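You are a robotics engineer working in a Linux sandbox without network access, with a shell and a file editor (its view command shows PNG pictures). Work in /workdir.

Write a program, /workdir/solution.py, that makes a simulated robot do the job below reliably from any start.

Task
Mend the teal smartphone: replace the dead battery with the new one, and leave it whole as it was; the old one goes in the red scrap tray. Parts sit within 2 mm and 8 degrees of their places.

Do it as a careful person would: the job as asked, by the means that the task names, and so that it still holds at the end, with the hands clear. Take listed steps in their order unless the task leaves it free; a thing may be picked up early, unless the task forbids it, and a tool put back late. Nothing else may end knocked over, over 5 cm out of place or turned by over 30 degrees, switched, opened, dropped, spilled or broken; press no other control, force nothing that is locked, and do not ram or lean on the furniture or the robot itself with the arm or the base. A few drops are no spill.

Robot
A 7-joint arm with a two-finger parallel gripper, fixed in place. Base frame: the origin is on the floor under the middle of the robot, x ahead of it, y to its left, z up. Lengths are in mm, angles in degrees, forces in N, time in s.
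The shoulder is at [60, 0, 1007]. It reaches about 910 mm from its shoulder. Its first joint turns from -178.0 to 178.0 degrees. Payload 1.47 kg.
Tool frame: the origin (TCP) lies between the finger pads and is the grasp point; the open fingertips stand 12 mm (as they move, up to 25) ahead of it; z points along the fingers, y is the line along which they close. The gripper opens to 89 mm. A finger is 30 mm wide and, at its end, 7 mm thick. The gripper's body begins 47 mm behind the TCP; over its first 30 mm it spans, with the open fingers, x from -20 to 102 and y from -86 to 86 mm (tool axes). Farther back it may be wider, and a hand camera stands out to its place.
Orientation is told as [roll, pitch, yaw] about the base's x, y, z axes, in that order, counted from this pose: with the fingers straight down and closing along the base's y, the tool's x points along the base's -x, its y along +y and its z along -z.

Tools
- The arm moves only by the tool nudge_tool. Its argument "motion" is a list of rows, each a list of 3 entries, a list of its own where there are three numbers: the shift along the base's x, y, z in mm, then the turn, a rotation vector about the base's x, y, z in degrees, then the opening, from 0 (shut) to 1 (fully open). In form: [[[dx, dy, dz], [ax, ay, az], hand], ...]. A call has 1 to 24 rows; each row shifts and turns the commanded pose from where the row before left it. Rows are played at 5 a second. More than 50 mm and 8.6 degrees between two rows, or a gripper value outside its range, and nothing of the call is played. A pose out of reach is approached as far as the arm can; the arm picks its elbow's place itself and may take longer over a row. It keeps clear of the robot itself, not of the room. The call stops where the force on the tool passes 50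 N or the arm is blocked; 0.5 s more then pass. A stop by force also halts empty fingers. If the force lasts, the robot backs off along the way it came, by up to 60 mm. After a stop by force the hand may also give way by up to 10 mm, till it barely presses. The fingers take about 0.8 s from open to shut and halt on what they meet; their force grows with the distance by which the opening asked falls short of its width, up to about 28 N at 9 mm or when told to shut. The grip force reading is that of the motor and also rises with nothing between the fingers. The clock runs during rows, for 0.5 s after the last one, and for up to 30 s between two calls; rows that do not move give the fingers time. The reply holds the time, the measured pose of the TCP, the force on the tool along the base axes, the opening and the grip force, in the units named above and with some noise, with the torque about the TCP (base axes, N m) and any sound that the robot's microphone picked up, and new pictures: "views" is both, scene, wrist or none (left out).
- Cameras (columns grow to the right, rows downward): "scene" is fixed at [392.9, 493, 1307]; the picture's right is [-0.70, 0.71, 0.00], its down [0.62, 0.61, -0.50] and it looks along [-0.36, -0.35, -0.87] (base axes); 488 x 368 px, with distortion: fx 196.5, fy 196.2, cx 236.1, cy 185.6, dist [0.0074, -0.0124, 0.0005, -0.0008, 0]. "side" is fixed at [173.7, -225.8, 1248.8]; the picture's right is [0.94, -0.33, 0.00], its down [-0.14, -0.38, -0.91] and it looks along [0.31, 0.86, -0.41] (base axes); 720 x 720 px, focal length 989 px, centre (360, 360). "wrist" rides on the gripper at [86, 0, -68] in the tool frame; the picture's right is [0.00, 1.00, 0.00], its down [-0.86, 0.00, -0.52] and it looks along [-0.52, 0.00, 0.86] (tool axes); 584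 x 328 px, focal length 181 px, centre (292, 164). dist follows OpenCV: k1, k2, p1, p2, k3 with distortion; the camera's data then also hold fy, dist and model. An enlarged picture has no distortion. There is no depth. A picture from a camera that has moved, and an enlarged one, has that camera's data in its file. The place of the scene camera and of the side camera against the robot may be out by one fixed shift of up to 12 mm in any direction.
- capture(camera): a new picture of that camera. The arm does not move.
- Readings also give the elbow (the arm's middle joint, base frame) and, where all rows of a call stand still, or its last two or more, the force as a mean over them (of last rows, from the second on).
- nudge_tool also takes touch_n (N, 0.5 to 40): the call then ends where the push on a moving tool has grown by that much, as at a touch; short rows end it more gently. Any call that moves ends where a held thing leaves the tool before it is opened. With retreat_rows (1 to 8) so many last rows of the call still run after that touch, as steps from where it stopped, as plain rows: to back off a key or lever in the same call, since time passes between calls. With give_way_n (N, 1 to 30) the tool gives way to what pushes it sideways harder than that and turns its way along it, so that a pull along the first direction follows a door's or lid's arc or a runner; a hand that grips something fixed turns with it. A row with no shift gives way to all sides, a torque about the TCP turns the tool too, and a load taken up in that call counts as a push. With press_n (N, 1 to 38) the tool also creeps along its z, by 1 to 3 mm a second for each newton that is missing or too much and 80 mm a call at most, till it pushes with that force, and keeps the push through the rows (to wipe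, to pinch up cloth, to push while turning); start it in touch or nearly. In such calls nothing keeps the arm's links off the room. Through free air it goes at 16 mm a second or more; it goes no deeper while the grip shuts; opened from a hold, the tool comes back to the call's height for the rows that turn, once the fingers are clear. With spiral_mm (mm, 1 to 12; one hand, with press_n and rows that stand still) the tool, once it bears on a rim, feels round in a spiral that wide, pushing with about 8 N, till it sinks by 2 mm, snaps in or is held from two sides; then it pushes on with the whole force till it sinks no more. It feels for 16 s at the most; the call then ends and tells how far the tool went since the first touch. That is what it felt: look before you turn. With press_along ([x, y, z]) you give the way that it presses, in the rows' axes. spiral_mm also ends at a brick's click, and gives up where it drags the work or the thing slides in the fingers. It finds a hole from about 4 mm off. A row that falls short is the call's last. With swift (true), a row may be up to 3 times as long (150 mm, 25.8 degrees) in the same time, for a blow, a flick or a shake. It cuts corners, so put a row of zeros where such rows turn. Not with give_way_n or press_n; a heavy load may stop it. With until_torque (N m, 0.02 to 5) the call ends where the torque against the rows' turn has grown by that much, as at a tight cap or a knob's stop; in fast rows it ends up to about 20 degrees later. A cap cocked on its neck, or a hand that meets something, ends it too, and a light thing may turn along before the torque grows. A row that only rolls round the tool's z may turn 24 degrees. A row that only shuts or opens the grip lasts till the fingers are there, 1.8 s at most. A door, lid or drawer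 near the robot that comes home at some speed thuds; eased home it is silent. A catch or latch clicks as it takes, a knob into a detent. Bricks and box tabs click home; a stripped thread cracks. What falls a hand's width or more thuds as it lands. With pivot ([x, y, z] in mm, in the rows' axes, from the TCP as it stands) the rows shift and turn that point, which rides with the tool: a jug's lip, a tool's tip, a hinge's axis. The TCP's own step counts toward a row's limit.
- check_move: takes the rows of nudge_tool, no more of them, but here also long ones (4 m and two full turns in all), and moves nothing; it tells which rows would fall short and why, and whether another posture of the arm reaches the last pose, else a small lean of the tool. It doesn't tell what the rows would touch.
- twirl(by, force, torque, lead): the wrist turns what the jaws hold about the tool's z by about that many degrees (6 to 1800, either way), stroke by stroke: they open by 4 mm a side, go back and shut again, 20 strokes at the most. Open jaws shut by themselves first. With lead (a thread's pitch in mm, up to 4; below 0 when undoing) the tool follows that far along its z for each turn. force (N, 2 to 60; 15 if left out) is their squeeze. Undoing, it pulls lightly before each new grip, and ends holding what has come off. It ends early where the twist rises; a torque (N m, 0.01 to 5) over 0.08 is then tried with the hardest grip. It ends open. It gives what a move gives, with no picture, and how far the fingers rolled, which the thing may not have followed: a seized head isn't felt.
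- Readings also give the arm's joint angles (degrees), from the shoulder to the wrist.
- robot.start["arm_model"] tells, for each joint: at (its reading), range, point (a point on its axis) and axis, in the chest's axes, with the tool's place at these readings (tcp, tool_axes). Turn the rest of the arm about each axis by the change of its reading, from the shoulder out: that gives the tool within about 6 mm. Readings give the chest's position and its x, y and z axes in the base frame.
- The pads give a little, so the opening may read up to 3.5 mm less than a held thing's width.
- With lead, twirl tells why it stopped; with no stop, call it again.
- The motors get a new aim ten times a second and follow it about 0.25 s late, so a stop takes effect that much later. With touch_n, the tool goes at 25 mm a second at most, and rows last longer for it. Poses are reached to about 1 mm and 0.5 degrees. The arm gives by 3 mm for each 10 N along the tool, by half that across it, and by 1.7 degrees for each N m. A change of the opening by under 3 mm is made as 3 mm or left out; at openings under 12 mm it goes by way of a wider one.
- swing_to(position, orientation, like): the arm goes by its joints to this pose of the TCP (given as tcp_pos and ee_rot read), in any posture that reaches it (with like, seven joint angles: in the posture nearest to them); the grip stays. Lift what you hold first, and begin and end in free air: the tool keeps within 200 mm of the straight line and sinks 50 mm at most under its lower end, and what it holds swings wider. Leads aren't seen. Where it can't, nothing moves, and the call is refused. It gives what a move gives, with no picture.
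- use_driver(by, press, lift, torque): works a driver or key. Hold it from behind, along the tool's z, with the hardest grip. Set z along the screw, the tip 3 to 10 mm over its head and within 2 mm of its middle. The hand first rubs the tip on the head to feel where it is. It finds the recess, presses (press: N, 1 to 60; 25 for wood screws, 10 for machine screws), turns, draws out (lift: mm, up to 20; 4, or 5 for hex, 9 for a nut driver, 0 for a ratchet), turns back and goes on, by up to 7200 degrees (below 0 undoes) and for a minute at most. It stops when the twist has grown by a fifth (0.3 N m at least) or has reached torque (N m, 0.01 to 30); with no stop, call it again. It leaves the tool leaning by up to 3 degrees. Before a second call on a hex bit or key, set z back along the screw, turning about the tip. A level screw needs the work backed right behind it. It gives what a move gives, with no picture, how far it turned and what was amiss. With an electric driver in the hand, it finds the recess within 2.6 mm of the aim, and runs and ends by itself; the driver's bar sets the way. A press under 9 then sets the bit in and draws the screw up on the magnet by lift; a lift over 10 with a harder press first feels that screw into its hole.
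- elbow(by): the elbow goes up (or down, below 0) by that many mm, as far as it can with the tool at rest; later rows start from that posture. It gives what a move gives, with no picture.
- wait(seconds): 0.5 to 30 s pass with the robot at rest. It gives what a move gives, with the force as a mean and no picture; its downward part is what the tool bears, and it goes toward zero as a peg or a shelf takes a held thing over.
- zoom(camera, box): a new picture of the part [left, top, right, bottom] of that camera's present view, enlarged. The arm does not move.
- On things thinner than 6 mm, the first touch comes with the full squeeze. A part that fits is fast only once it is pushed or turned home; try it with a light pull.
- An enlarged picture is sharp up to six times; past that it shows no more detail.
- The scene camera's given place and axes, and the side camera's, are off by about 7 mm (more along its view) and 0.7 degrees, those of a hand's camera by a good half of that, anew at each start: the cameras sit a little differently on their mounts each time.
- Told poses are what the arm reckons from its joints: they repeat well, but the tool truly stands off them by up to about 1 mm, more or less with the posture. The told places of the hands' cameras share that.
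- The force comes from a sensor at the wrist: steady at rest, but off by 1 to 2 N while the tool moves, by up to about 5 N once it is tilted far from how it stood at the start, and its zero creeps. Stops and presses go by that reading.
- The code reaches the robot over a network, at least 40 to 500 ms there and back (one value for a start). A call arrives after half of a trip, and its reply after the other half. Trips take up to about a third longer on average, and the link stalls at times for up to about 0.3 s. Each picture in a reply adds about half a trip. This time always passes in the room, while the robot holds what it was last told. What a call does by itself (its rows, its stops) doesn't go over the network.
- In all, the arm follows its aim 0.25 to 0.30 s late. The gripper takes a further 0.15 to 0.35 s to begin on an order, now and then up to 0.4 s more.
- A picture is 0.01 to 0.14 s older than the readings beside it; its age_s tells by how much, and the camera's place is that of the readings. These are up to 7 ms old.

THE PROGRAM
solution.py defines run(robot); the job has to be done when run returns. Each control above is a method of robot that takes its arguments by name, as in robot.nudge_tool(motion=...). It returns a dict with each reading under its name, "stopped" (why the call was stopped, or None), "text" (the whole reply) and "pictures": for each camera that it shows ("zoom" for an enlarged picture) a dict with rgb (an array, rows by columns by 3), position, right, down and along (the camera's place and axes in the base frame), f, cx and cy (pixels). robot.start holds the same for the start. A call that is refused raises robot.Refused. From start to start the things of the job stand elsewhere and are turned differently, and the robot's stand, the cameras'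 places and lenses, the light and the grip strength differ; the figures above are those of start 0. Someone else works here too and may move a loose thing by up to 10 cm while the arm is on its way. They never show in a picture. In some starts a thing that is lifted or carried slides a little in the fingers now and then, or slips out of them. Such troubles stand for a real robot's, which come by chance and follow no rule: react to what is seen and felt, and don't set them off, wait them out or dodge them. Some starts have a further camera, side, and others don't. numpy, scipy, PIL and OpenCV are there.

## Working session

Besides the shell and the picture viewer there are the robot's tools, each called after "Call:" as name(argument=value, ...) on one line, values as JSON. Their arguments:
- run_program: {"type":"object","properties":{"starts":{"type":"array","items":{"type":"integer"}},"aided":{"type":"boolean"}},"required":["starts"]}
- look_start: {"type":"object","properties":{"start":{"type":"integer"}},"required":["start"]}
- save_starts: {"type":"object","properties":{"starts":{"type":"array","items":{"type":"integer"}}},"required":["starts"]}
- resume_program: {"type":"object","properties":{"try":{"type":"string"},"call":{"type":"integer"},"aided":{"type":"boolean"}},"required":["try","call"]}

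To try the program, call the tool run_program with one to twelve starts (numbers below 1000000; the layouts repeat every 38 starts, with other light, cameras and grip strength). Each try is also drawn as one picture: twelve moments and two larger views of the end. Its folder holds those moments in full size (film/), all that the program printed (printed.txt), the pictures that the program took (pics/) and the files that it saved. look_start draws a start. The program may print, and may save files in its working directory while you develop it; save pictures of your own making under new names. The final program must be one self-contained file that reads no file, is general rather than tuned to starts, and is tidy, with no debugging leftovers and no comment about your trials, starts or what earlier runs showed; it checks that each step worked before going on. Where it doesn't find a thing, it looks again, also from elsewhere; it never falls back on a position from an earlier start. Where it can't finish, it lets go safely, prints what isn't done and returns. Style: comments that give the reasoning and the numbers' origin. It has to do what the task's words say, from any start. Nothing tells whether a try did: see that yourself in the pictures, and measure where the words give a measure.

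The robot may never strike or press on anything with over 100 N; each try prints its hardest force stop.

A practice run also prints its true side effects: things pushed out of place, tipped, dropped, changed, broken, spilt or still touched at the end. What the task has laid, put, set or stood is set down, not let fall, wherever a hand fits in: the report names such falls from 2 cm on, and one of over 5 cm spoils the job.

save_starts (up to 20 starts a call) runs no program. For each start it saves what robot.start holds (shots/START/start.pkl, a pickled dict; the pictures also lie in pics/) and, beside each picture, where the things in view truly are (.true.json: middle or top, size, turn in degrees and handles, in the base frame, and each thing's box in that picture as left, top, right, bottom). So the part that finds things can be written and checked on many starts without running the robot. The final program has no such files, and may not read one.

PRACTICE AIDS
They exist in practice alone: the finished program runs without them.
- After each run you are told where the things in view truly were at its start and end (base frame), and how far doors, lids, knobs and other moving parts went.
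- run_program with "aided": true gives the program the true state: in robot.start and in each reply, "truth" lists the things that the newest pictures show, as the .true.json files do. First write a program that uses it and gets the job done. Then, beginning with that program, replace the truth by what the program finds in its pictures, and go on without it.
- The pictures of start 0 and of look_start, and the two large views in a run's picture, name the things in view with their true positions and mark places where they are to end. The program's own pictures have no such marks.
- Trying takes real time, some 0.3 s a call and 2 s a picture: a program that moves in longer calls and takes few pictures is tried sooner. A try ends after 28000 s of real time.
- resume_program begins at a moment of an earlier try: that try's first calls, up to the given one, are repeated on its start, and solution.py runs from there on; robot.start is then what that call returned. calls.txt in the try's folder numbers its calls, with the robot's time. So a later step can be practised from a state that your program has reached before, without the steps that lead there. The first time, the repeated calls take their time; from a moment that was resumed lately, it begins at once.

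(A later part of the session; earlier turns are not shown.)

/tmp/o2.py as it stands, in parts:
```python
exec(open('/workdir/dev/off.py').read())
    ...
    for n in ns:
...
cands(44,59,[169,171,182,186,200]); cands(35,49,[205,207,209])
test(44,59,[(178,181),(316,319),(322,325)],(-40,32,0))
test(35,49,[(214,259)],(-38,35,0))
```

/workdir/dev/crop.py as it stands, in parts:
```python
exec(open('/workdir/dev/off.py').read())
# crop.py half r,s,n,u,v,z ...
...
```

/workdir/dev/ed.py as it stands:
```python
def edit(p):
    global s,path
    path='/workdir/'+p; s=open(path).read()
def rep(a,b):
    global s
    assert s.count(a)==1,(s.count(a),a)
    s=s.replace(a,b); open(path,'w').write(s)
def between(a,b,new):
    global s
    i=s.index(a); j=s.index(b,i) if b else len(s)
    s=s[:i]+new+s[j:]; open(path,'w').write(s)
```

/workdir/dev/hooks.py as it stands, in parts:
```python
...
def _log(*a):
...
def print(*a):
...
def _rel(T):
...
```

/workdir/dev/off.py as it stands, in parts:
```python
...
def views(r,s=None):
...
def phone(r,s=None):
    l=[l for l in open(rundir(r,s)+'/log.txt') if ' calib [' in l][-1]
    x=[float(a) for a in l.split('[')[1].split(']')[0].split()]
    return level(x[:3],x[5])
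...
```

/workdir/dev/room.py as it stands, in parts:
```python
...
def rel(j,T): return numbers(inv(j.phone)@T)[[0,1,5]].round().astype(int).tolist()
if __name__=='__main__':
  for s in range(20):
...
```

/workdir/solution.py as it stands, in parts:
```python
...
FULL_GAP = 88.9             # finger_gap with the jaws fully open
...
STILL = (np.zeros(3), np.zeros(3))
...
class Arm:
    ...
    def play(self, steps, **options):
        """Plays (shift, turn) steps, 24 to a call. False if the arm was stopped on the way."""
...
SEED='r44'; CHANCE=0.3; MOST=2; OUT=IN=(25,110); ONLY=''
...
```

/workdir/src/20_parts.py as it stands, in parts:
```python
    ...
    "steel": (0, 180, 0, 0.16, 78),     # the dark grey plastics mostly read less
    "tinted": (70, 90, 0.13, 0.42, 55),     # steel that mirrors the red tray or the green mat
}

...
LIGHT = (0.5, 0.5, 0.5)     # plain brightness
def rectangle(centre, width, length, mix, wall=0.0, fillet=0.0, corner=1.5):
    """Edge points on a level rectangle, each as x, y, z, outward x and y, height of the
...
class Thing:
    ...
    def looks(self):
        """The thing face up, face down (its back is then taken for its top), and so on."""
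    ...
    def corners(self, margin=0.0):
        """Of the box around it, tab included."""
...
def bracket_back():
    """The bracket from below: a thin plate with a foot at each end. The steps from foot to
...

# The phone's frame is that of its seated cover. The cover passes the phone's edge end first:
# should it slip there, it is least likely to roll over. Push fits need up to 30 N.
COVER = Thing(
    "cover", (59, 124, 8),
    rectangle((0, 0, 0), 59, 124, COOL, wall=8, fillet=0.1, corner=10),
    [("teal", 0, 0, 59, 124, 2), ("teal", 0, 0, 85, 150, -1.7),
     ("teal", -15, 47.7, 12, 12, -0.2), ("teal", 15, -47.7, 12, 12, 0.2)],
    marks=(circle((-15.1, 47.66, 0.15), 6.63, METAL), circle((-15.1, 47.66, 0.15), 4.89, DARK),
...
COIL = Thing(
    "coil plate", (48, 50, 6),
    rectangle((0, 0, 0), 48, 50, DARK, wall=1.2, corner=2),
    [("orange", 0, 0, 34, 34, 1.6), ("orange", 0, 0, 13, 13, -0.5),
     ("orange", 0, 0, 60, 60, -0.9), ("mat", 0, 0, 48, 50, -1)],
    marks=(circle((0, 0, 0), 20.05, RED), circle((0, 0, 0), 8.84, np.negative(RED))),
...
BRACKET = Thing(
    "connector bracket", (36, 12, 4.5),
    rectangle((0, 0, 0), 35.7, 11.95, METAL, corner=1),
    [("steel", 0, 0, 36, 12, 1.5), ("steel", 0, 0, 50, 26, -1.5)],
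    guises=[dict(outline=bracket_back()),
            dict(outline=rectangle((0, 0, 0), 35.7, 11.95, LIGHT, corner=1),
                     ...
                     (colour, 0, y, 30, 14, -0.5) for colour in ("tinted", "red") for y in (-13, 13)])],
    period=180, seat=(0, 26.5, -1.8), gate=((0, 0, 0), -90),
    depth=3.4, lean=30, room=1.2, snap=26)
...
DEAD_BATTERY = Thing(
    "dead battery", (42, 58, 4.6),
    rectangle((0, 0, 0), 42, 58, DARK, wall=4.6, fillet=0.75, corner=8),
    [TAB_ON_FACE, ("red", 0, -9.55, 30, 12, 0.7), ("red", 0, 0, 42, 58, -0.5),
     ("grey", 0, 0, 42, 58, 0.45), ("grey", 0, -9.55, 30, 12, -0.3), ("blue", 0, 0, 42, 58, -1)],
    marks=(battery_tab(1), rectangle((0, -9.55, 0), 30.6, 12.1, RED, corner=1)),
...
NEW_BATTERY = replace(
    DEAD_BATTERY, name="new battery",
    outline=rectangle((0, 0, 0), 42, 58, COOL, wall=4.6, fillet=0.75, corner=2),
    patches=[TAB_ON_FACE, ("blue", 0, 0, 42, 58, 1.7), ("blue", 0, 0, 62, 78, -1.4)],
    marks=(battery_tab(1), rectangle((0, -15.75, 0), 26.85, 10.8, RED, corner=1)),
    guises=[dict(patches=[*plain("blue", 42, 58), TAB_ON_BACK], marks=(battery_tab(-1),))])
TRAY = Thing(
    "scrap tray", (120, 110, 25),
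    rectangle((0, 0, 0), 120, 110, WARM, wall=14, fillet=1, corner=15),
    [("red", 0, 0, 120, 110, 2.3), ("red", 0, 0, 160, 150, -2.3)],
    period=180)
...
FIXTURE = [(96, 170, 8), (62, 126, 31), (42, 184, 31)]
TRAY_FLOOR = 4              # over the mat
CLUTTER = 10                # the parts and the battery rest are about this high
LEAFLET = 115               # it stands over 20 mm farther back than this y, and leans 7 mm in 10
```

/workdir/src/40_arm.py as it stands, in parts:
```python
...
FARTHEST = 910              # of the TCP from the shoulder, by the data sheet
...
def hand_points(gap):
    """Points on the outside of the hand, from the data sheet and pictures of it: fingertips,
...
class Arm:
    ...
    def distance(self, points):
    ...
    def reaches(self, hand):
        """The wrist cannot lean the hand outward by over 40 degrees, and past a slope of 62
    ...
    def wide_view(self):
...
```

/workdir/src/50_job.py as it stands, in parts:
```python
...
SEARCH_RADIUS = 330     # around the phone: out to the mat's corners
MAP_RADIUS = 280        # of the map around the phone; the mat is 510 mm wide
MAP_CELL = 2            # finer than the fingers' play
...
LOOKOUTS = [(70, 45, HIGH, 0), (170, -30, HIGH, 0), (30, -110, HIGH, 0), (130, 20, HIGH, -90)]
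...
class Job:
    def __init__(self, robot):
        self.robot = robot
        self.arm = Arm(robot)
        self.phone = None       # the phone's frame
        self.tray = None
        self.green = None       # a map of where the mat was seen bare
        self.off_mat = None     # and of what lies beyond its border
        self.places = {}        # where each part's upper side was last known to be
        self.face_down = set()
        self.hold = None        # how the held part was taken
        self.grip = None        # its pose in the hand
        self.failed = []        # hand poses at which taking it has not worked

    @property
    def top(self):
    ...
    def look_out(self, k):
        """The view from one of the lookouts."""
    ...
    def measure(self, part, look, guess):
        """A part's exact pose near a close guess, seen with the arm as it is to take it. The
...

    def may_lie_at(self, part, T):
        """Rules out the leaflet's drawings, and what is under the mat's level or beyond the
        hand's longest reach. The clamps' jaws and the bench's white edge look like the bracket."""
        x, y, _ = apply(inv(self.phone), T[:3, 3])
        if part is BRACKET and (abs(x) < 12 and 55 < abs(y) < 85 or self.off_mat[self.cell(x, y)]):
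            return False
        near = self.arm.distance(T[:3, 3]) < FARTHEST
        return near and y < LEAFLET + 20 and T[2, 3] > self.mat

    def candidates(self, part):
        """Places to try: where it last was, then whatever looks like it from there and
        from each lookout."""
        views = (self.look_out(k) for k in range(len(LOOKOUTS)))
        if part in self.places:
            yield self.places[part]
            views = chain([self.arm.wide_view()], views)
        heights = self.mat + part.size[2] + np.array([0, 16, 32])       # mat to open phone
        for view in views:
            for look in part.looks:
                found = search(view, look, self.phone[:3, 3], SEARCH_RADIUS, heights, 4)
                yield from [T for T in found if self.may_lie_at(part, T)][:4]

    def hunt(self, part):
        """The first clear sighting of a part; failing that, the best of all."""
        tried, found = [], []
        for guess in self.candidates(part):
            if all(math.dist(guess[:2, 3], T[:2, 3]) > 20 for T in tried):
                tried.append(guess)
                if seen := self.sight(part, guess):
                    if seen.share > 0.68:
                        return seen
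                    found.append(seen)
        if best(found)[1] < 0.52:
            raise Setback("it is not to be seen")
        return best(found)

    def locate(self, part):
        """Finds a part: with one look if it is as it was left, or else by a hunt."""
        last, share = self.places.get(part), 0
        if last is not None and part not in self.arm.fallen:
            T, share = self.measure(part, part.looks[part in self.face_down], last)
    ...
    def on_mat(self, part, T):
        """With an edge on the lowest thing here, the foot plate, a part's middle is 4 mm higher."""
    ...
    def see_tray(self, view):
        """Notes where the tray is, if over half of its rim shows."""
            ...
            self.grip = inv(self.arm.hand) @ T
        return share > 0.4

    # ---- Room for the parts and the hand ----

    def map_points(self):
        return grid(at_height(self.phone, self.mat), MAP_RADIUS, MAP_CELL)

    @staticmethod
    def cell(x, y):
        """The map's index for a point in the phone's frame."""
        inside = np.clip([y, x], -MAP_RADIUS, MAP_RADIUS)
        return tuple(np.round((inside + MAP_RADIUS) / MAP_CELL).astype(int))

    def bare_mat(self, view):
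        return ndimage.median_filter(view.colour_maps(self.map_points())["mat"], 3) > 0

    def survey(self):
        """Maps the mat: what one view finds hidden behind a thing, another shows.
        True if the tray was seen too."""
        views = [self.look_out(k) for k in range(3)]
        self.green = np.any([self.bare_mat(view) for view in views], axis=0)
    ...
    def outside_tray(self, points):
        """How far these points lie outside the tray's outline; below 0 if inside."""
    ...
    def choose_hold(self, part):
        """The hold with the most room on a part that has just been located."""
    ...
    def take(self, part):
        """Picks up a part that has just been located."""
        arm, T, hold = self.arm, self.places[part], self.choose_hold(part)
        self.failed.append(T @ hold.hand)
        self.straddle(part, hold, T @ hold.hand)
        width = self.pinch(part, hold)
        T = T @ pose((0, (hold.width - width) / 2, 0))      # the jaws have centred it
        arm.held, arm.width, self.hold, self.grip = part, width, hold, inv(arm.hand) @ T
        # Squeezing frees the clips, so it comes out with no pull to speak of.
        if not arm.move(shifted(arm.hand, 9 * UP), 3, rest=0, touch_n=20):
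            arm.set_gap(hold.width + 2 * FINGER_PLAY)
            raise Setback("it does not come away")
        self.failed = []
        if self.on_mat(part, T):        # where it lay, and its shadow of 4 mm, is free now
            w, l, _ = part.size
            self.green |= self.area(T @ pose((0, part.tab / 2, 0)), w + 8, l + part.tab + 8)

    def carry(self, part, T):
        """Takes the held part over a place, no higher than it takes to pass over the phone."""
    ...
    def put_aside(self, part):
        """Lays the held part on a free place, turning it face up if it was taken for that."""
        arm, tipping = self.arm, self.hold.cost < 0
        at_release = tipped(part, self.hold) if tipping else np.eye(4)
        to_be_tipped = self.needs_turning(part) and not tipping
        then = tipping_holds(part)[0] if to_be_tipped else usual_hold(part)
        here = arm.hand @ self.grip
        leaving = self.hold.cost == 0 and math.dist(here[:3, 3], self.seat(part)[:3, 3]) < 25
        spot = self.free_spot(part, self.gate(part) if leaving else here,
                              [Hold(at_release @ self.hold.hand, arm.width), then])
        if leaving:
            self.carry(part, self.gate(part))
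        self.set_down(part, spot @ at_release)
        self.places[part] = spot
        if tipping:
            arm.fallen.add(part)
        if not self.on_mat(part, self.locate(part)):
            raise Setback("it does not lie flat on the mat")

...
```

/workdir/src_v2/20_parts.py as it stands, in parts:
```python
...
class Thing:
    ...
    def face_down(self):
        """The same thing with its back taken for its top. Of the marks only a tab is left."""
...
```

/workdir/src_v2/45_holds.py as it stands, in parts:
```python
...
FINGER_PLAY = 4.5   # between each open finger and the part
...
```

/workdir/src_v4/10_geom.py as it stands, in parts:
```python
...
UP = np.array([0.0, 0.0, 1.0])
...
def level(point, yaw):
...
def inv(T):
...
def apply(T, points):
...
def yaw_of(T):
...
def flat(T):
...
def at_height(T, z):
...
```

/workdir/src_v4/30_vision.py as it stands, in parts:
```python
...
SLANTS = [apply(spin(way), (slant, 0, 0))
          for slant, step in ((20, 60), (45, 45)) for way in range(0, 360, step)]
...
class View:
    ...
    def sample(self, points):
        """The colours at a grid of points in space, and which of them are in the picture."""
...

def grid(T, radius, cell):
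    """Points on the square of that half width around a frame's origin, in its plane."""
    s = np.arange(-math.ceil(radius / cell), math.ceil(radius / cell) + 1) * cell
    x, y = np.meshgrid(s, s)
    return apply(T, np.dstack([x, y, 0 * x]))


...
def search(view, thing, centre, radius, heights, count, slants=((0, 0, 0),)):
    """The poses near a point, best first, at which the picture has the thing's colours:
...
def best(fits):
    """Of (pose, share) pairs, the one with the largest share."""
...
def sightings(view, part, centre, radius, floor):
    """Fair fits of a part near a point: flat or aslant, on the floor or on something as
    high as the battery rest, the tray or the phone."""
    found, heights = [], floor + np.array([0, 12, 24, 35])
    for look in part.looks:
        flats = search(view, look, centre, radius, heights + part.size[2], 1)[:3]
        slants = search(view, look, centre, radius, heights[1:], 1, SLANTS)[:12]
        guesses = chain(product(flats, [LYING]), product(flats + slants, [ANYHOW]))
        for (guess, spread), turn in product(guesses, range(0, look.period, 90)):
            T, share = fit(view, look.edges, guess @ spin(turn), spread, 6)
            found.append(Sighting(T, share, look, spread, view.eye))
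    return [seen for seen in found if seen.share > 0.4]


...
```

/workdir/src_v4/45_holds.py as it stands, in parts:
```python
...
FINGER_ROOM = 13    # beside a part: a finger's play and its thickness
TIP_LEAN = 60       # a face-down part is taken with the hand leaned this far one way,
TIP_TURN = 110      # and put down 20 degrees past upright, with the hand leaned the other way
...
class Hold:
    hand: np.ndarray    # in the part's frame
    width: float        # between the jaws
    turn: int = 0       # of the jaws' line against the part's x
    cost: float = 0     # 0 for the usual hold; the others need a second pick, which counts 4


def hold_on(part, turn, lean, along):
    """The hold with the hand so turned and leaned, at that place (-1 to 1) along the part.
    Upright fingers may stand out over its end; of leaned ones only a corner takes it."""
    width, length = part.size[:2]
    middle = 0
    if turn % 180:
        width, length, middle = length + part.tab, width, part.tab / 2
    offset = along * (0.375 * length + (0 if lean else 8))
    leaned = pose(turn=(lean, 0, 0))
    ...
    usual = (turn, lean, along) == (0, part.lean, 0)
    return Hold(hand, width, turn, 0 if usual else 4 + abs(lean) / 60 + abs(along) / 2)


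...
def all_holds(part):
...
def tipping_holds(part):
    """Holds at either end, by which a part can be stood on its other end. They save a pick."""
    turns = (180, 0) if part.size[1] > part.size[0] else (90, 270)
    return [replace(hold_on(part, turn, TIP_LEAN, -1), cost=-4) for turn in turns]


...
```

```bash
cd /workdir && cat > dev/chg.py <<'EOF'
exec(open('/workdir/dev/off.py').read())
import re
def differs(before,now,points):
    (a,s1),(b,s2)=before.sample(points),now.sample(points)
    k=np.ones((3,3),np.uint8)
    out=np.maximum(np.maximum(b-cv2.dilate(a,k),cv2.erode(a,k)-b),np.maximum(a-cv2.dilate(b,k),cv2.erode(b,k)-a)).max(-1)
    return ((out>THR)&s1&s2).astype(np.float32)
THR=15
def changes(pairs,P,part,count=3):
    layers=np.array([grid(at_height(P,z),280,2) for z in P[2,3]-39+np.arange(4,45,8)])
    size=math.sqrt(part.size[0]*part.size[1])
    sc=[]
    for pts in layers:
        m=np.sort([differs(a,b,pts) for a,b in pairs],axis=0)
        sc.append(ndimage.gaussian_filter(m[:-1].mean(0),size/3/2))
    sc=np.array(sc); out=[]
    for _ in range(count):
        i=np.unravel_index(sc.argmax(),sc.shape); out.append((sc[i],layers[i]))
        sc[np.linalg.norm((layers-layers[i])[...,:2],axis=-1)<max(part.size)*0.7]=0
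    return out
PARTS={p.name:p for p in (COVER,COIL,BRACKET,DEAD_BATTERY,NEW_BATTERY)}
if __name__=='__main__':
  for d in sys.argv[1:]:
    r,s=int(d.split('/')[1][:3]),int(d.split('start')[1])
    try: V=views(r,s); P=phone(r,s)
    except Exception as e: continue
    ns=[n for n in sorted(V) if 'wrist' in V[n].file]
    rel={n:apply(inv(P),V[n].hand[:3,3]) for n in ns}
    isk=lambda n,k: np.linalg.norm(rel[n]-(-LOOKOUTS[k][0],*LOOKOUTS[k][1:3]))<25
    surveys=[ns[i:i+3] for i in range(len(ns)-2) if all(isk(ns[i+k],k) for k in range(3)) and ns[i+2]-ns[i]<8]
    L=open(d+'/log.txt').read().split('\n')
    for j,l in enumerate(L):
        if 'Setback' in l and ('slipped' in l or 'close' in l):
            n=int(re.search(r'#(\d+)',l)[1])
            nxt=[x for x in L[j:] if re.search(r'(sight|measure) .*T\[',x)]
            if not nxt: continue
            name=re.search(r'(?:sight|measure) ([a-z ]+?) (?:\[|none)',nxt[0])[1]; tr=nxt[0].split('T[')[1]
            b=[x for x in surveys if x[2]<n]; a=[x for x in surveys if x[0]>n]
            if not(a and b): continue
            c=changes([(V[x],V[y]) for x,y in zip(b[-1],a[0])],P,PARTS[name])
            t=np.array([float(x) for x in tr.split(']')[0].split(',')])
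            print(r,s,n,name[:7],tr,' | '.join('%.2f %s'%(q,(apply(inv(P),p)-t).round().astype(int).tolist()) for q,p in c))
EOF
python3 dev/chg.py runs/044_start* runs/037_start* runs/035_start49 2>&1 | cut -c1-150 | awk '!(($2==59||$2==49||$2==40)&&$3>420)'
```

```text
44 58 117 connect 16, -50, -3] y-92 t9 0.70 [2, 4, 0] | 0.35 [-14, 76, -8] | 0.34 [10, -20, -16]
44 58 150 connect 16, -64, -6] y-92 t21 0.57 [2, 22, 3] | 0.37 [2, -14, -5] | 0.11 [20, 4, -21]
44 58 225 dead ba -72, 10, -37] y3 t0 0.76 [74, -26, 26] | 0.73 [0, -14, 2] | 0.32 [100, -58, 2]
44 59 92 coil pl -7, -116, -35] y8 t4 0.82 [-5, -4, 0] | 0.57 [-21, 28, 24] | 0.52 [13, 102, 24]
44 59 139 connect -12, 33, -2] y-7 t5 0.27 [-6, -1, -1] | 0.19 [26, -7, -1] | 0.09 [-138, -47, -17]
44 59 164 connect -35, 36, -16] y0 t51 0.34 [29, -6, 13] | 0.27 [-1, -2, -3] | 0.10 [53, -14, -11]
44 59 271 connect -35, 36, -16] y0 t51 0.03 [-115, -50, -3] | 0.03 [45, -124, -11] | 0.01 [49, -82, -19]
44 59 413 connect -35, 36, -16] y0 t51 0.07 [315, -92, -11] | 0.02 [45, -156, -19] | 0.01 [57, 0, -3]
44 60 155 dead ba -74, 27, -19] y-40 t19 0.76 [74, -41, 8] | 0.62 [-6, -21, -16] | 0.36 [2, 19, -8]
44 60 289 connect -72, -29, -37] y-90 t0 0.68 [-4, -3, 2] | 0.25 [4, 21, 10] | 0.25 [-12, -27, 2]
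44 60 317 connect -146, -25, -37] y-93 t0 0.65 [74, -7, 2] | 0.37 [0, -3, 2] | 0.22 [66, 17, 18]
44 61 84 coil pl 72, 7, -32] y-9 t10 0.76 [2, -5, -3] | 0.51 [-66, -19, 21] | 0.46 [-34, -3, 21]
44 61 150 connect 64, 29, -37] y-91 t0 0.56 [-2, -11, 2] | 0.37 [-54, -9, 10] | 0.28 [-10, 13, 10]
44 62 48 cover 0, -88, -14] y0 t19 0.74 [6, -22, -21] | 0.62 [10, 72, -13] | 0.43 [280, -54, -13]
44 62 167 dead ba -69, 10, -29] y-22 t2 0.79 [71, -22, 18] | 0.67 [-3, -6, -6] | 0.42 [97, -54, -6]
44 64 155 dead ba -61, 22, -31] y-28 t10 0.79 [63, -34, 20] | 0.70 [-9, -14, -4] | 0.35 [83, -70, -4]
44 64 483 cover -79, -126, -28] y-1 t8 0.84 [-1, 0, -7] | 0.69 [-115, 42, -7] | 0.31 [-13, 86, 33]
44 65 76 coil pl -75, -32, -36] y2 t0 0.85 [-1, 2, 1] | 0.49 [77, 20, 33] | 0.35 [-25, -24, 1]
44 65 186 dead ba -72, 10, -37] y-4 t0 0.76 [74, -26, 26] | 0.68 [0, -14, 2] | 0.43 [-30, -72, 2]
37 40 127 connect -20, 12, -2] y-90 t16 0.46 [4, -2, -17] | 0.35 [24, 14, -1] | 0.17 [28, -12, -33]
37 40 326 connect -20, 9, -2] y-92 t5 0.81 [-60, -51, -33] | 0.62 [2, -5, -1] | 0.31 [-60, -25, -25]
37 40 369 connect -19, 9, -2] y-84 t5 0.05 [7, -13, -1] | 0.02 [23, -33, -1] | 0.01 [-19, -13, 7]
37 40 400 connect -18, 9, 3] y-86 t90 0.52 [0, -5, -6] | 0.14 [24, -13, -38] | 0.13 [-8, 19, -6]
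37 43 104 connect -55, -11, -36] y-92 t180 0.59 [-1, -1, 1] | 0.36 [53, 37, 33] | 0.27 [77, 29, 9]
37 46 123 connect -63, 8, -37] y-95 t0 0.72 [3, -4, 2] | 0.49 [281, -152, 2] | 0.48 [259, -138, 18]
37 46 274 connect -47, 13, -29] y-94 t0 0.76 [-3, -7, 2] | 0.28 [-23, -23, -6] | 0.25 [-19, 13, 34]
37 47 116 connect -56, -12, -37] y-86 t180 0.60 [0, -2, 2] | 0.43 [336, -146, 26] | 0.42 [308, -268, 18]
37 47 284 connect -87, -48, -37] y-89 t180 0.06 [83, 22, 34] | 0.02 [107, 6, 18] | 0.01 [99, -30, 2]
37 47 310 connect -66, 22, -37] y-92 t180 1.00 [346, -180, 2] | 1.00 [346, -148, 10] | 1.00 [324, -134, 10]
37 49 118 connect 0, 31, -2] y-92 t5 0.49 [280, -161, 7] | 0.48 [258, -217, -33] | 0.48 [254, -163, 7]
37 49 289 connect 5, 4, -1] y-91 t1 0.83 [31, -140, -34] | 0.83 [1, -6, -2] | 0.47 [17, -118, -10]
37 53 117 connect 43, -21, -29] y-94 t180 0.50 [231, -127, -6] | 0.50 [229, -101, -6] | 0.50 [237, -77, -6]
37 55 80 coil pl -150, -44, -35] y1 t0 0.93 [2, 2, 0] | 0.57 [26, 28, 24] | 0.48 [-24, 26, 0]
37 55 123 connect 58, 29, -36] y-90 t0 0.39 [2, -13, 1] | 0.33 [-58, -5, 25] | 0.22 [-6, 11, 9]
37 55 258 connect 96, 30, -36] y-78 t180 0.42 [-38, -12, 1] | 0.37 [0, -10, 1] | 0.19 [-36, 14, 1]
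37 57 126 connect 62, 28, -37] y-89 t0 0.54 [0, -8, 2] | 0.50 [218, -186, 10] | 0.49 [214, -160, 42]
37 57 169 dead ba -154, 71, -33] y-89 t0 0.79 [156, -83, 22] | 0.39 [2, 1, -2] | 0.38 [184, -113, -2]
37 57 268 connect 36, 27, -29] y-84 t0 0.76 [244, -149, 26] | 0.68 [220, -141, 34] | 0.65 [244, -203, 2]
35 49 49 cover 0, -104, -17] y0 t17 0.75 [0, -10, -18] | 0.65 [14, 76, -18] | 0.45 [280, -24, -2]
35 49 108 coil pl 59, -18, -32] y30 t10 0.76 [5, -2, -3] | 0.59 [-31, 0, 13] | 0.51 [-65, 10, 29]
35 49 144 coil pl 60, -3, -32] y35 t10 0.46 [2, -15, 5] | 0.36 [12, 19, -3] | 0.25 [-24, 9, 37]
35 49 188 coil pl -204, -125, -36] y-83 t0 0.81 [10, 5, 1] | 0.72 [274, 117, 1] | 0.64 [32, 33, 33]
```

```bash
cd /workdir && cat > /tmp/t7.py <<'EOF'
exec(open('/workdir/dev/ed.py').read())
edit('src/20_parts.py')
rep('''    "tinted": (70, 90, 0.13, 0.42, 55),     # steel that mirrors the red tray or the green mat
''','''    "tinted": (70, 90, 0.13, 0.42, 55),     # steel that mirrors the red tray or the green mat
''')
between('''    guises=[dict(outline=bracket_back()),''','''    period=180, seat=(0, 26.5''','''    guises=[dict(outline=bracket_back()), bracket_aslant()],
''')
rep('''# The phone's frame is that of its seated cover.''','''def bracket_aslant():
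    """Leaning on the phone, the bracket mirrors the mat or the tray. It then stands out only
    by its brightness, against the dark fixture along both of its sides."""
    sides = [(colour, 0, y, 30, 14, -0.5) for colour in ("tinted", "red") for y in (-13, 13)]
    return dict(outline=rectangle((0, 0, 0), 35.7, 11.95, LIGHT, corner=1),
                patches=[("tinted", 0, 0, 36, 12, 1), *sides])


# The phone's frame is that of its seated cover.''')
edit('src/30_vision.py')
rep('''def grid(T, radius, cell):
''','''def differs(before, now, points):
    """Which points of a grid differ between two views from one place, by more than a shift
    of one cell and 15 grey levels (over three times the grain) can explain."""
    (a, in_a), (b, in_b) = before.sample(points), now.sample(points)
    beyond = [np.maximum(p - cv2.dilate(q, None), cv2.erode(q, None) - p)
              for p, q in ((a, b), (b, a))]
    return (np.max(beyond, axis=(0, 3)) > 15) & in_a & in_b


def grid(T, radius, cell):
''')
rep('''        slants = search(view, look, centre, radius, heights[1:], 1, SLANTS)[:12]
''','''        # The second, narrow search keeps look-alikes farther out from taking all the places.
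        slants = [T for within, count in ((radius, 12), (15, 5))
                  for T in search(view, look, centre, within, heights[1:], 1, SLANTS)[:count]]
''')
edit('src/50_job.py')
rep('''        self.green = None       # a map''','''        self.views = []         # of the last survey
        self.views_before = []  # and of the one before the last pick
        self.green = None       # a map''')
between('''    def may_lie_at(''','''    def hunt(''','''    def may_lie_at(self, part, T):
        """Rules out the leaflet's drawings, and what is out of reach, under the mat's level or
        in the air. The clamps' jaws and the bench's white edge look like the bracket."""
        x, y, _ = apply(inv(self.phone), T[:3, 3])
        if part is BRACKET and (abs(x) < 12 and 55 < abs(y) < 85 or self.off_mat[self.cell(x, y)]):
            return False
        around = grid(T, max(part.size) / 2 + 5, 4).reshape(-1, 3)
        # It may also lie on another part, which adds 8 mm at most.
        rests = apply(T, part.corners())[:, 2].min() < self.ground(around, self.green).max() + 12
        near = self.arm.distance(T[:3, 3]) < FARTHEST
        return rests and near and y < LEAFLET + 20 and T[2, 3] > self.mat

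    def changes(self, part):
        """The three places of about a part's size that have changed most since the last pick.
        A change counts the more the more lookouts agree on it, as all do at its true height."""
        points = self.map_points() + np.arange(4, 45, 8)[:, None, None, None] * UP
        votes = np.array([np.mean([differs(*pair, layer) for pair in zip(self.views_before, self.views)], axis=0)
                          for layer in points])
        blur = math.sqrt(part.size[0] * part.size[1]) / 3 / MAP_CELL
        score = ndimage.gaussian_filter(votes ** 2 * ~self.off_mat, (0, blur, blur))
        for _ in range(3):
            point = points[np.unravel_index(score.argmax(), score.shape)]
            yield level(point, yaw_of(self.phone))
            score[np.linalg.norm((points - point)[..., :2], axis=-1) < 0.6 * max(part.size)] = 0

    def candidates(self, part):
        """Places to try: where it last was, where something has changed, then whatever looks
        like it from each lookout."""
        if part in self.places:
            yield self.places[part]
        if self.views_before:
            yield from (T for T in self.changes(part) if self.may_lie_at(part, T))
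        heights = self.mat + part.size[2] + np.array([0, 16, 32])       # mat to open phone
        for k in range(len(LOOKOUTS)):
            view = self.look_out(k)
            for look in part.looks:
                found = search(view, look, self.phone[:3, 3], SEARCH_RADIUS, heights, 4)
                yield from [T for T in found if self.may_lie_at(part, T)][:4]

''')
EOF
python3 /tmp/t7.py; sed -n '/def hunt/,/def see_tray/p' src/50_job.py; sed -n '/def survey/,/def open_mat/p' src/50_job.py
```

```text
    def hunt(self, part):
        """The first clear sighting of a part; failing that, the best of all."""
        tried, found = [], []
        for guess in self.candidates(part):
            if all(math.dist(guess[:2, 3], T[:2, 3]) > 20 for T in tried):
                tried.append(guess)
                if seen := self.sight(part, guess):
                    if seen.share > 0.68:
                        return seen
                    found.append(seen)
        if best(found)[1] < 0.52:
            raise Setback("it is not to be seen")
        return best(found)

    def locate(self, part):
        """Finds a part: with one look if it is as it was left, or else by a hunt."""
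        last, share = self.places.get(part), 0
        if last is not None and part not in self.arm.fallen:
            T, share = self.measure(part, part.looks[part in self.face_down], last)
        if share < 0.65:
            T, _, look, *_ = self.hunt(part)
            # A part that looks the same both ways round is taken to have turned the lesser way.
            if last is not None and abs(wrap(yaw_of(T) - yaw_of(last))) > look.period / 2:
                T = T @ spin(180)
            if self.on_mat(part, T):
                T = at_height(flat(T), self.mat + part.size[2])
            T, _ = best([(T, 0.5), self.measure(part, look, T)])
            (self.face_down.discard if look is part else self.face_down.add)(part)
            self.arm.fallen.discard(part)
        self.places[part] = T
        return T

    def on_mat(self, part, T):
        """With an edge on the lowest thing here, the foot plate, a part's middle is 4 mm higher."""
        return T[2, 3] < self.mat + part.size[2] + 2.5 and slope_of(T) < 6

    def see_tray(self, view):
    def survey(self):
        """Maps the mat: what one view finds hidden behind a thing, another shows.
        True if the tray was seen too."""
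        views = [self.look_out(k) for k in range(3)]
        self.green = np.any([self.bare_mat(view) for view in views], axis=0)
        # The floor may look green too; the mat is the green that adjoins the fixture.
        labels, _ = ndimage.label(self.green | self.area(self.phone, *np.add(FIXTURE[0][:2], 30)))
        mat = np.uint8(labels == labels[self.cell(0, 0)])
        whole = cv2.fillConvexPoly(0 * mat, cv2.convexHull(cv2.findNonZero(mat)), 1)
        self.off_mat = ~ndimage.binary_erosion(whole, iterations=2)
        return any(self.see_tray(view) for view in views)

    def area(self, T, width, length):
        """The map's cells under a rectangle around a frame's origin."""
        return (abs(apply(inv(T), self.map_points())[..., :2]) < (width / 2, length / 2)).all(-1)

    def outside_tray(self, points):
        """How far these points lie outside the tray's outline; below 0 if inside."""
        return (abs(apply(inv(self.tray), points)[:, :2]) - np.divide(TRAY.size[:2], 2)).max(1)

    def clash(self, hand, width, bare):
        """How badly the open hand would meet things at a pose: 0 if not at all, about 4
        with a fingertip's corner on something, 30 with a whole fingertip."""
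        if not self.arm.reaches(hand):
            return math.inf
        points = apply(hand, hand_points(width + 2 * FINGER_PLAY))
        x, y, _ = apply(inv(self.phone), points).T
        ground = np.where(bare[self.cell(x, y)], 0, CLUTTER)
        if self.tray is not None:
            outside = self.outside_tray(points)         # its walls are under 5 mm thick
            ground = np.select([outside < -5, outside < 1], [TRAY_FLOOR, TRAY.size[2]], ground)
        for w, l, h in FIXTURE:
            ground[(abs(x) < w / 2 + 0.5) & (abs(y) < l / 2 + 0.5)] = h
        ground = np.maximum(ground, (y - LEAFLET) / 0.7)
        depth = np.maximum(self.mat + ground - points[:, 2], 0)
        return min(depth.max(), 3) + np.sum(depth ** 2) / 50

    def choose_hold(self, part):
        """The hold with the most room on a part that has just been located."""
        T, upset = self.places[part], self.needs_turning(part)
        off = inv(self.seat(part)) @ T
        if np.linalg.norm(off[:3, 3]) < 3 and slope_of(off) < 3 and not upset:
            return usual_hold(part)
        bare = self.green | self.off_mat | self.bare_mat(self.arm.wide_view())

        def cost(hold):
            """On the scale of a clash. A hold like one that has failed counts as three corners."""
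            hand = T @ hold.hand
            askew = (hand[2, 0] / 0.2) ** 2         # a finger that is lower meets the floor
            again = sum(12 * math.exp(-unlike(hand, other) / 12) for other in self.failed)
            way = slope_of(hand) / 45 + abs(self.arm.last_joint(hand) - self.arm.joints[6]) / 200
            return hold.cost + self.clash(hand, hold.width, bare) + askew + again + way

        hold = min(all_holds(part) + tipping_holds(part) * upset, key=cost)
        if math.isinf(cost(hold)):
            raise Setback("it is out of reach")
        return hold

    def open_mat(self, part):
```

```bash
cd /workdir && cat > /tmp/t8.py <<'EOF'
exec(open('/workdir/dev/ed.py').read())
edit('src/50_job.py')
between('''    def may_lie_at(''','''    def hunt(''','''    def may_lie_at(self, part, T):
        """Rules out the leaflet's drawings, and what is out of reach, under the mat's level or
        in the air. The clamps' jaws and the bench's white edge look like the bracket."""
        middle = T[:3, 3]
        x, y, _ = apply(inv(self.phone), middle)
        if part is BRACKET and (abs(x) < 12 and 55 < abs(y) < 85 or self.off_mat[self.cell(middle)]):
            return False
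        around = grid(flat(T), max(part.size) / 2 + 5, 4).reshape(-1, 3)
        highest = self.ground(around, CLUTTER).max() + 12       # another part adds 8 mm at most
        return (self.mat < middle[2] and apply(T, part.corners())[:, 2].min() < highest
                and y < LEAFLET + 20 and self.arm.distance(middle) < FARTHEST)

    def changes(self, part):
        """The three places of about a part's size that have changed most since the last pick.
        Only at a thing's true height do all lookouts agree on it, so the votes are squared."""
        layers = np.array([self.map_points() + z * UP for z in range(4, 45, 8)])
        votes = np.mean([[differs(before, now, points) for points in layers]
                         for before, now in zip(self.views_before, self.views)], axis=0)
        blur = math.sqrt(part.size[0] * part.size[1]) / 3 / MAP_CELL
        score = ndimage.gaussian_filter(votes ** 2 * ~self.off_mat, (0, blur, blur))
        for _ in range(3):
            point = layers[np.unravel_index(score.argmax(), score.shape)]
            yield level(point, yaw_of(self.phone))
            score[np.linalg.norm((layers - point)[..., :2], axis=-1) < max(part.size) / 2] = 0

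    def candidates(self, part):
        """Places to try: where it last was, where something has changed, then whatever looks
        like it from where the hand is and from each lookout."""
        views = (self.look_out(k) for k in range(len(LOOKOUTS)))
        if part in self.places:
            yield self.places[part]
            views = chain([self.arm.wide_view()], views)
            if self.views_before:
                yield from (T for T in self.changes(part) if self.may_lie_at(part, T))
        heights = self.mat + part.size[2] + np.array([0, 16, 32])       # mat to open phone
        for view in views:
            for look in part.looks:
                found = search(view, look, self.phone[:3, 3], SEARCH_RADIUS, heights, 4)
                yield from [T for T in found if self.may_lie_at(part, T)][:4]

''')
rep("if all(math.dist(guess[:2, 3], T[:2, 3]) > 20 for T in tried):","if all(math.dist(guess[:2, 3], T[:2, 3]) > 15 for T in tried):")
rep('''                T = at_height(flat(T), self.mat + part.size[2])
            T, _ = best([(T, 0.5), self.measure(part, look, T)])
            (self.face_down.discard if look is part else self.face_down.add)(part)
            self.arm.fallen.discard(part)
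''','''                T = at_height(flat(T), self.mat + part.size[2])
                self.arm.fallen.discard(part)
            T, _ = best([(T, 0.5), self.measure(part, look, T)])
            (self.face_down.add if look is part.looks[1] else self.face_down.discard)(part)
''')
rep('''    @staticmethod
    def cell(x, y):
        """The map's index for a point in the phone's frame."""
        inside = np.clip([y, x], -MAP_RADIUS, MAP_RADIUS)
        return tuple(np.round((inside + MAP_RADIUS) / MAP_CELL).astype(int))
''','''    def cell(self, points):
        """The map's index for these points."""
        x, y, _ = np.clip(apply(inv(self.phone), points).T, -MAP_RADIUS, MAP_RADIUS) + MAP_RADIUS
        return tuple(np.round(np.array([y, x]) / MAP_CELL).astype(int))
''')
rep("labels[self.cell(0, 0)]","labels[self.cell(self.phone[:3, 3])]")
rep('''        views = [self.look_out(k) for k in range(3)]
        self.green = np.any([self.bare_mat(view) for view in views], axis=0)
''','''        self.views = [self.look_out(k) for k in range(3)]
        self.green = np.any([self.bare_mat(view) for view in self.views], axis=0)
''')
rep("return any(self.see_tray(view) for view in views)","return any(self.see_tray(view) for view in self.views)")
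between('''    def clash(self''','''    def choose_hold(''','''    def ground(self, points, loose):
        """How high the tray, the fixture and the leaflet stand under these points.
        Elsewhere there are loose things of the given heights."""
        x, y, _ = apply(inv(self.phone), points).T
        height = np.zeros(len(points)) + loose
        if self.tray is not None:
            outside = self.outside_tray(points)         # its walls are under 5 mm thick
            height = np.select([outside < -5, outside < 1], [TRAY_FLOOR, TRAY.size[2]], height)
        for w, l, h in FIXTURE:
            height[(abs(x) < w / 2 + 0.5) & (abs(y) < l / 2 + 0.5)] = h
        return self.mat + np.maximum(height, (y - LEAFLET) / 0.7)

    def clash(self, hand, width, bare):
        """How badly the open hand would meet things at a pose: 0 if not at all, about 4
        with a fingertip's corner on something, 30 with a whole fingertip."""
        if not self.arm.reaches(hand):
            return math.inf
        points = apply(hand, hand_points(width + 2 * FINGER_PLAY))
        ground = self.ground(points, CLUTTER * ~bare[self.cell(points)])
        depth = np.maximum(ground - points[:, 2], 0)
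        return min(depth.max(), 3) + np.sum(depth ** 2) / 50

''')
rep('''        hold = min(all_holds(part) + tipping_holds(part) * upset, key=cost)
''','''        holds = all_holds(part)
        if part in self.arm.fallen:     # its pose is too unsure for any hold to be the usual one
            holds = [replace(hold, cost=hold.cost or SECOND_PICK) for hold in holds]
        hold = min(holds + tipping_holds(part) * upset, key=cost)
''')
rep('''        self.failed.append(T @ hold.hand)
''','''        self.failed.append(T @ hold.hand)
        self.views_before = self.views
''')
rep('''        self.failed = []
        if self.on_mat(part, T):''','''        self.failed = []
        arm.fallen.discard(part)
        if self.on_mat(part, T):''')
rep('''        if tipping:
            arm.fallen.add(part)
''','''        if self.hold.cost:              # it has to be seen afresh which side is up
            arm.fallen.add(part)
''')
edit('src/45_holds.py')
rep('''TIP_LEAN = 60 ''','''SECOND_PICK = 4     # what it counts against a hold that the part has to be taken again
TIP_LEAN = 60 ''')
rep("# 0 for the usual hold; the others need a second pick, which counts 4","# 0 for the usual hold; the others need a second pick")
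rep("0 if usual else 4 + abs(lean) / 60 + abs(along) / 2)","0 if usual else SECOND_PICK + abs(lean) / 60 + abs(along) / 2)")
rep("cost=-4) for turn in turns]","cost=-SECOND_PICK) for turn in turns]")
EOF
python3 /tmp/t8.py; awk 'length>100{print FILENAME": "FNR": "$0}' src/*.py; sed -i 's/(-40,32,0)/(-36,34,0)/; /^cands(/d' /tmp/o2.py; python3 /tmp/o2.py | grep -v "look [01]"
```

```text
src/50_job.py: 223:         if part is BRACKET and (abs(x) < 12 and 55 < abs(y) < 85 or self.off_mat[self.cell(middle)]):
44 59 178 181 47 39 21.8s
   look 2 0.83 [-32.7  35.9  -8.3   1.4 -46.2  -1.2]
   look 2 0.83 [-32.7  35.9  -8.3   1.4 -46.2  -1.2]
44 59 316 319 52 35 20.3s
   look 2 0.82 [-34.1  35.5 -12.4  -0.1 -44.6  -3.2]
   look 2 0.82 [-34.1  35.5 -12.4  -0.1 -44.6  -3.2]
44 59 322 325 53 41 17.1s
   look 2 0.82 [-34.2  35.  -11.4   0.5 -45.7  -1.6]
   look 2 0.81 [-34.3  34.9 -12.    0.3 -45.4  -1.6]
35 49 214 259 38 35 14.1s
   look 2 0.74 [-32.7  38.4  -8.5  12.4 -51.4 -26.8]
   look 2 0.67 [-36.2  34.9 -21.3  11.1 -48.7 -30.4]
```

```bash
cd /workdir && cat > /tmp/t9.py <<'EOF'
exec(open('/workdir/dev/ed.py').read())
edit('src/50_job.py')
rep('''        if part is BRACKET and (abs(x) < 12 and 55 < abs(y) < 85 or self.off_mat[self.cell(middle)]):
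            return False
''','''        on_clamp = abs(x) < 12 and 55 < abs(y) < 85
        if part is BRACKET and (on_clamp or self.off_mat[self.cell(middle)]):
            return False
''')
EOF
python3 /tmp/t9.py; cat > dev/edge.py <<'EOF'

# ===== practice only: drop the bracket on the phone or at its edge; stop once it is parked =====
import random
_E={'done':False}
_take=Job.take
def _t(self,part):
    _take(self,part)
    if part is BRACKET and not _E['done']:
        _E['done']=True
        rng=random.Random(str(self.robot.start['joint angles'])+SEED)
        if rng.random()<EDGE: x,y,yaw=rng.choice((-1,-1,1))*rng.uniform(30,35),rng.uniform(-30,40),rng.uniform(-35,35)
        else: x,y,yaw=rng.uniform(-20,20),rng.uniform(-20,40),rng.uniform(-90,0)
        self.carry(part,self.phone@level((x,y,0),yaw))
        _log('DROP',_rel(self.arm.hand@self.grip).round()); _BRIEF.append(f'[drop {x:.0f} {y:.0f} {yaw:.0f}]')
        self.robot.nudge_tool(motion=[[[0,0,0],[0,0,0],min(1,(self.arm.width+8)/FULL_GAP)]]*3)
        self.arm.play([STILL]*3)
Job.take=_t
_persist=Job.persist
def _ps(self,what,*a):
    if 'battery' in what or 'refit' in what: return True
    return _persist(self,what,*a)
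Job.persist=_ps
EOF
cat > dev/edgebuild.sh <<'EOF'
#!/bin/sh
cd /workdir
cat src/*.py dev/hooks.py > solution.py
echo "SEED='$1'; EDGE=$2" >> solution.py
cat dev/edge.py >> solution.py
python3 -m py_compile solution.py
EOF
sh dev/edgebuild.sh a 0.6
```

```text
(no output)
```

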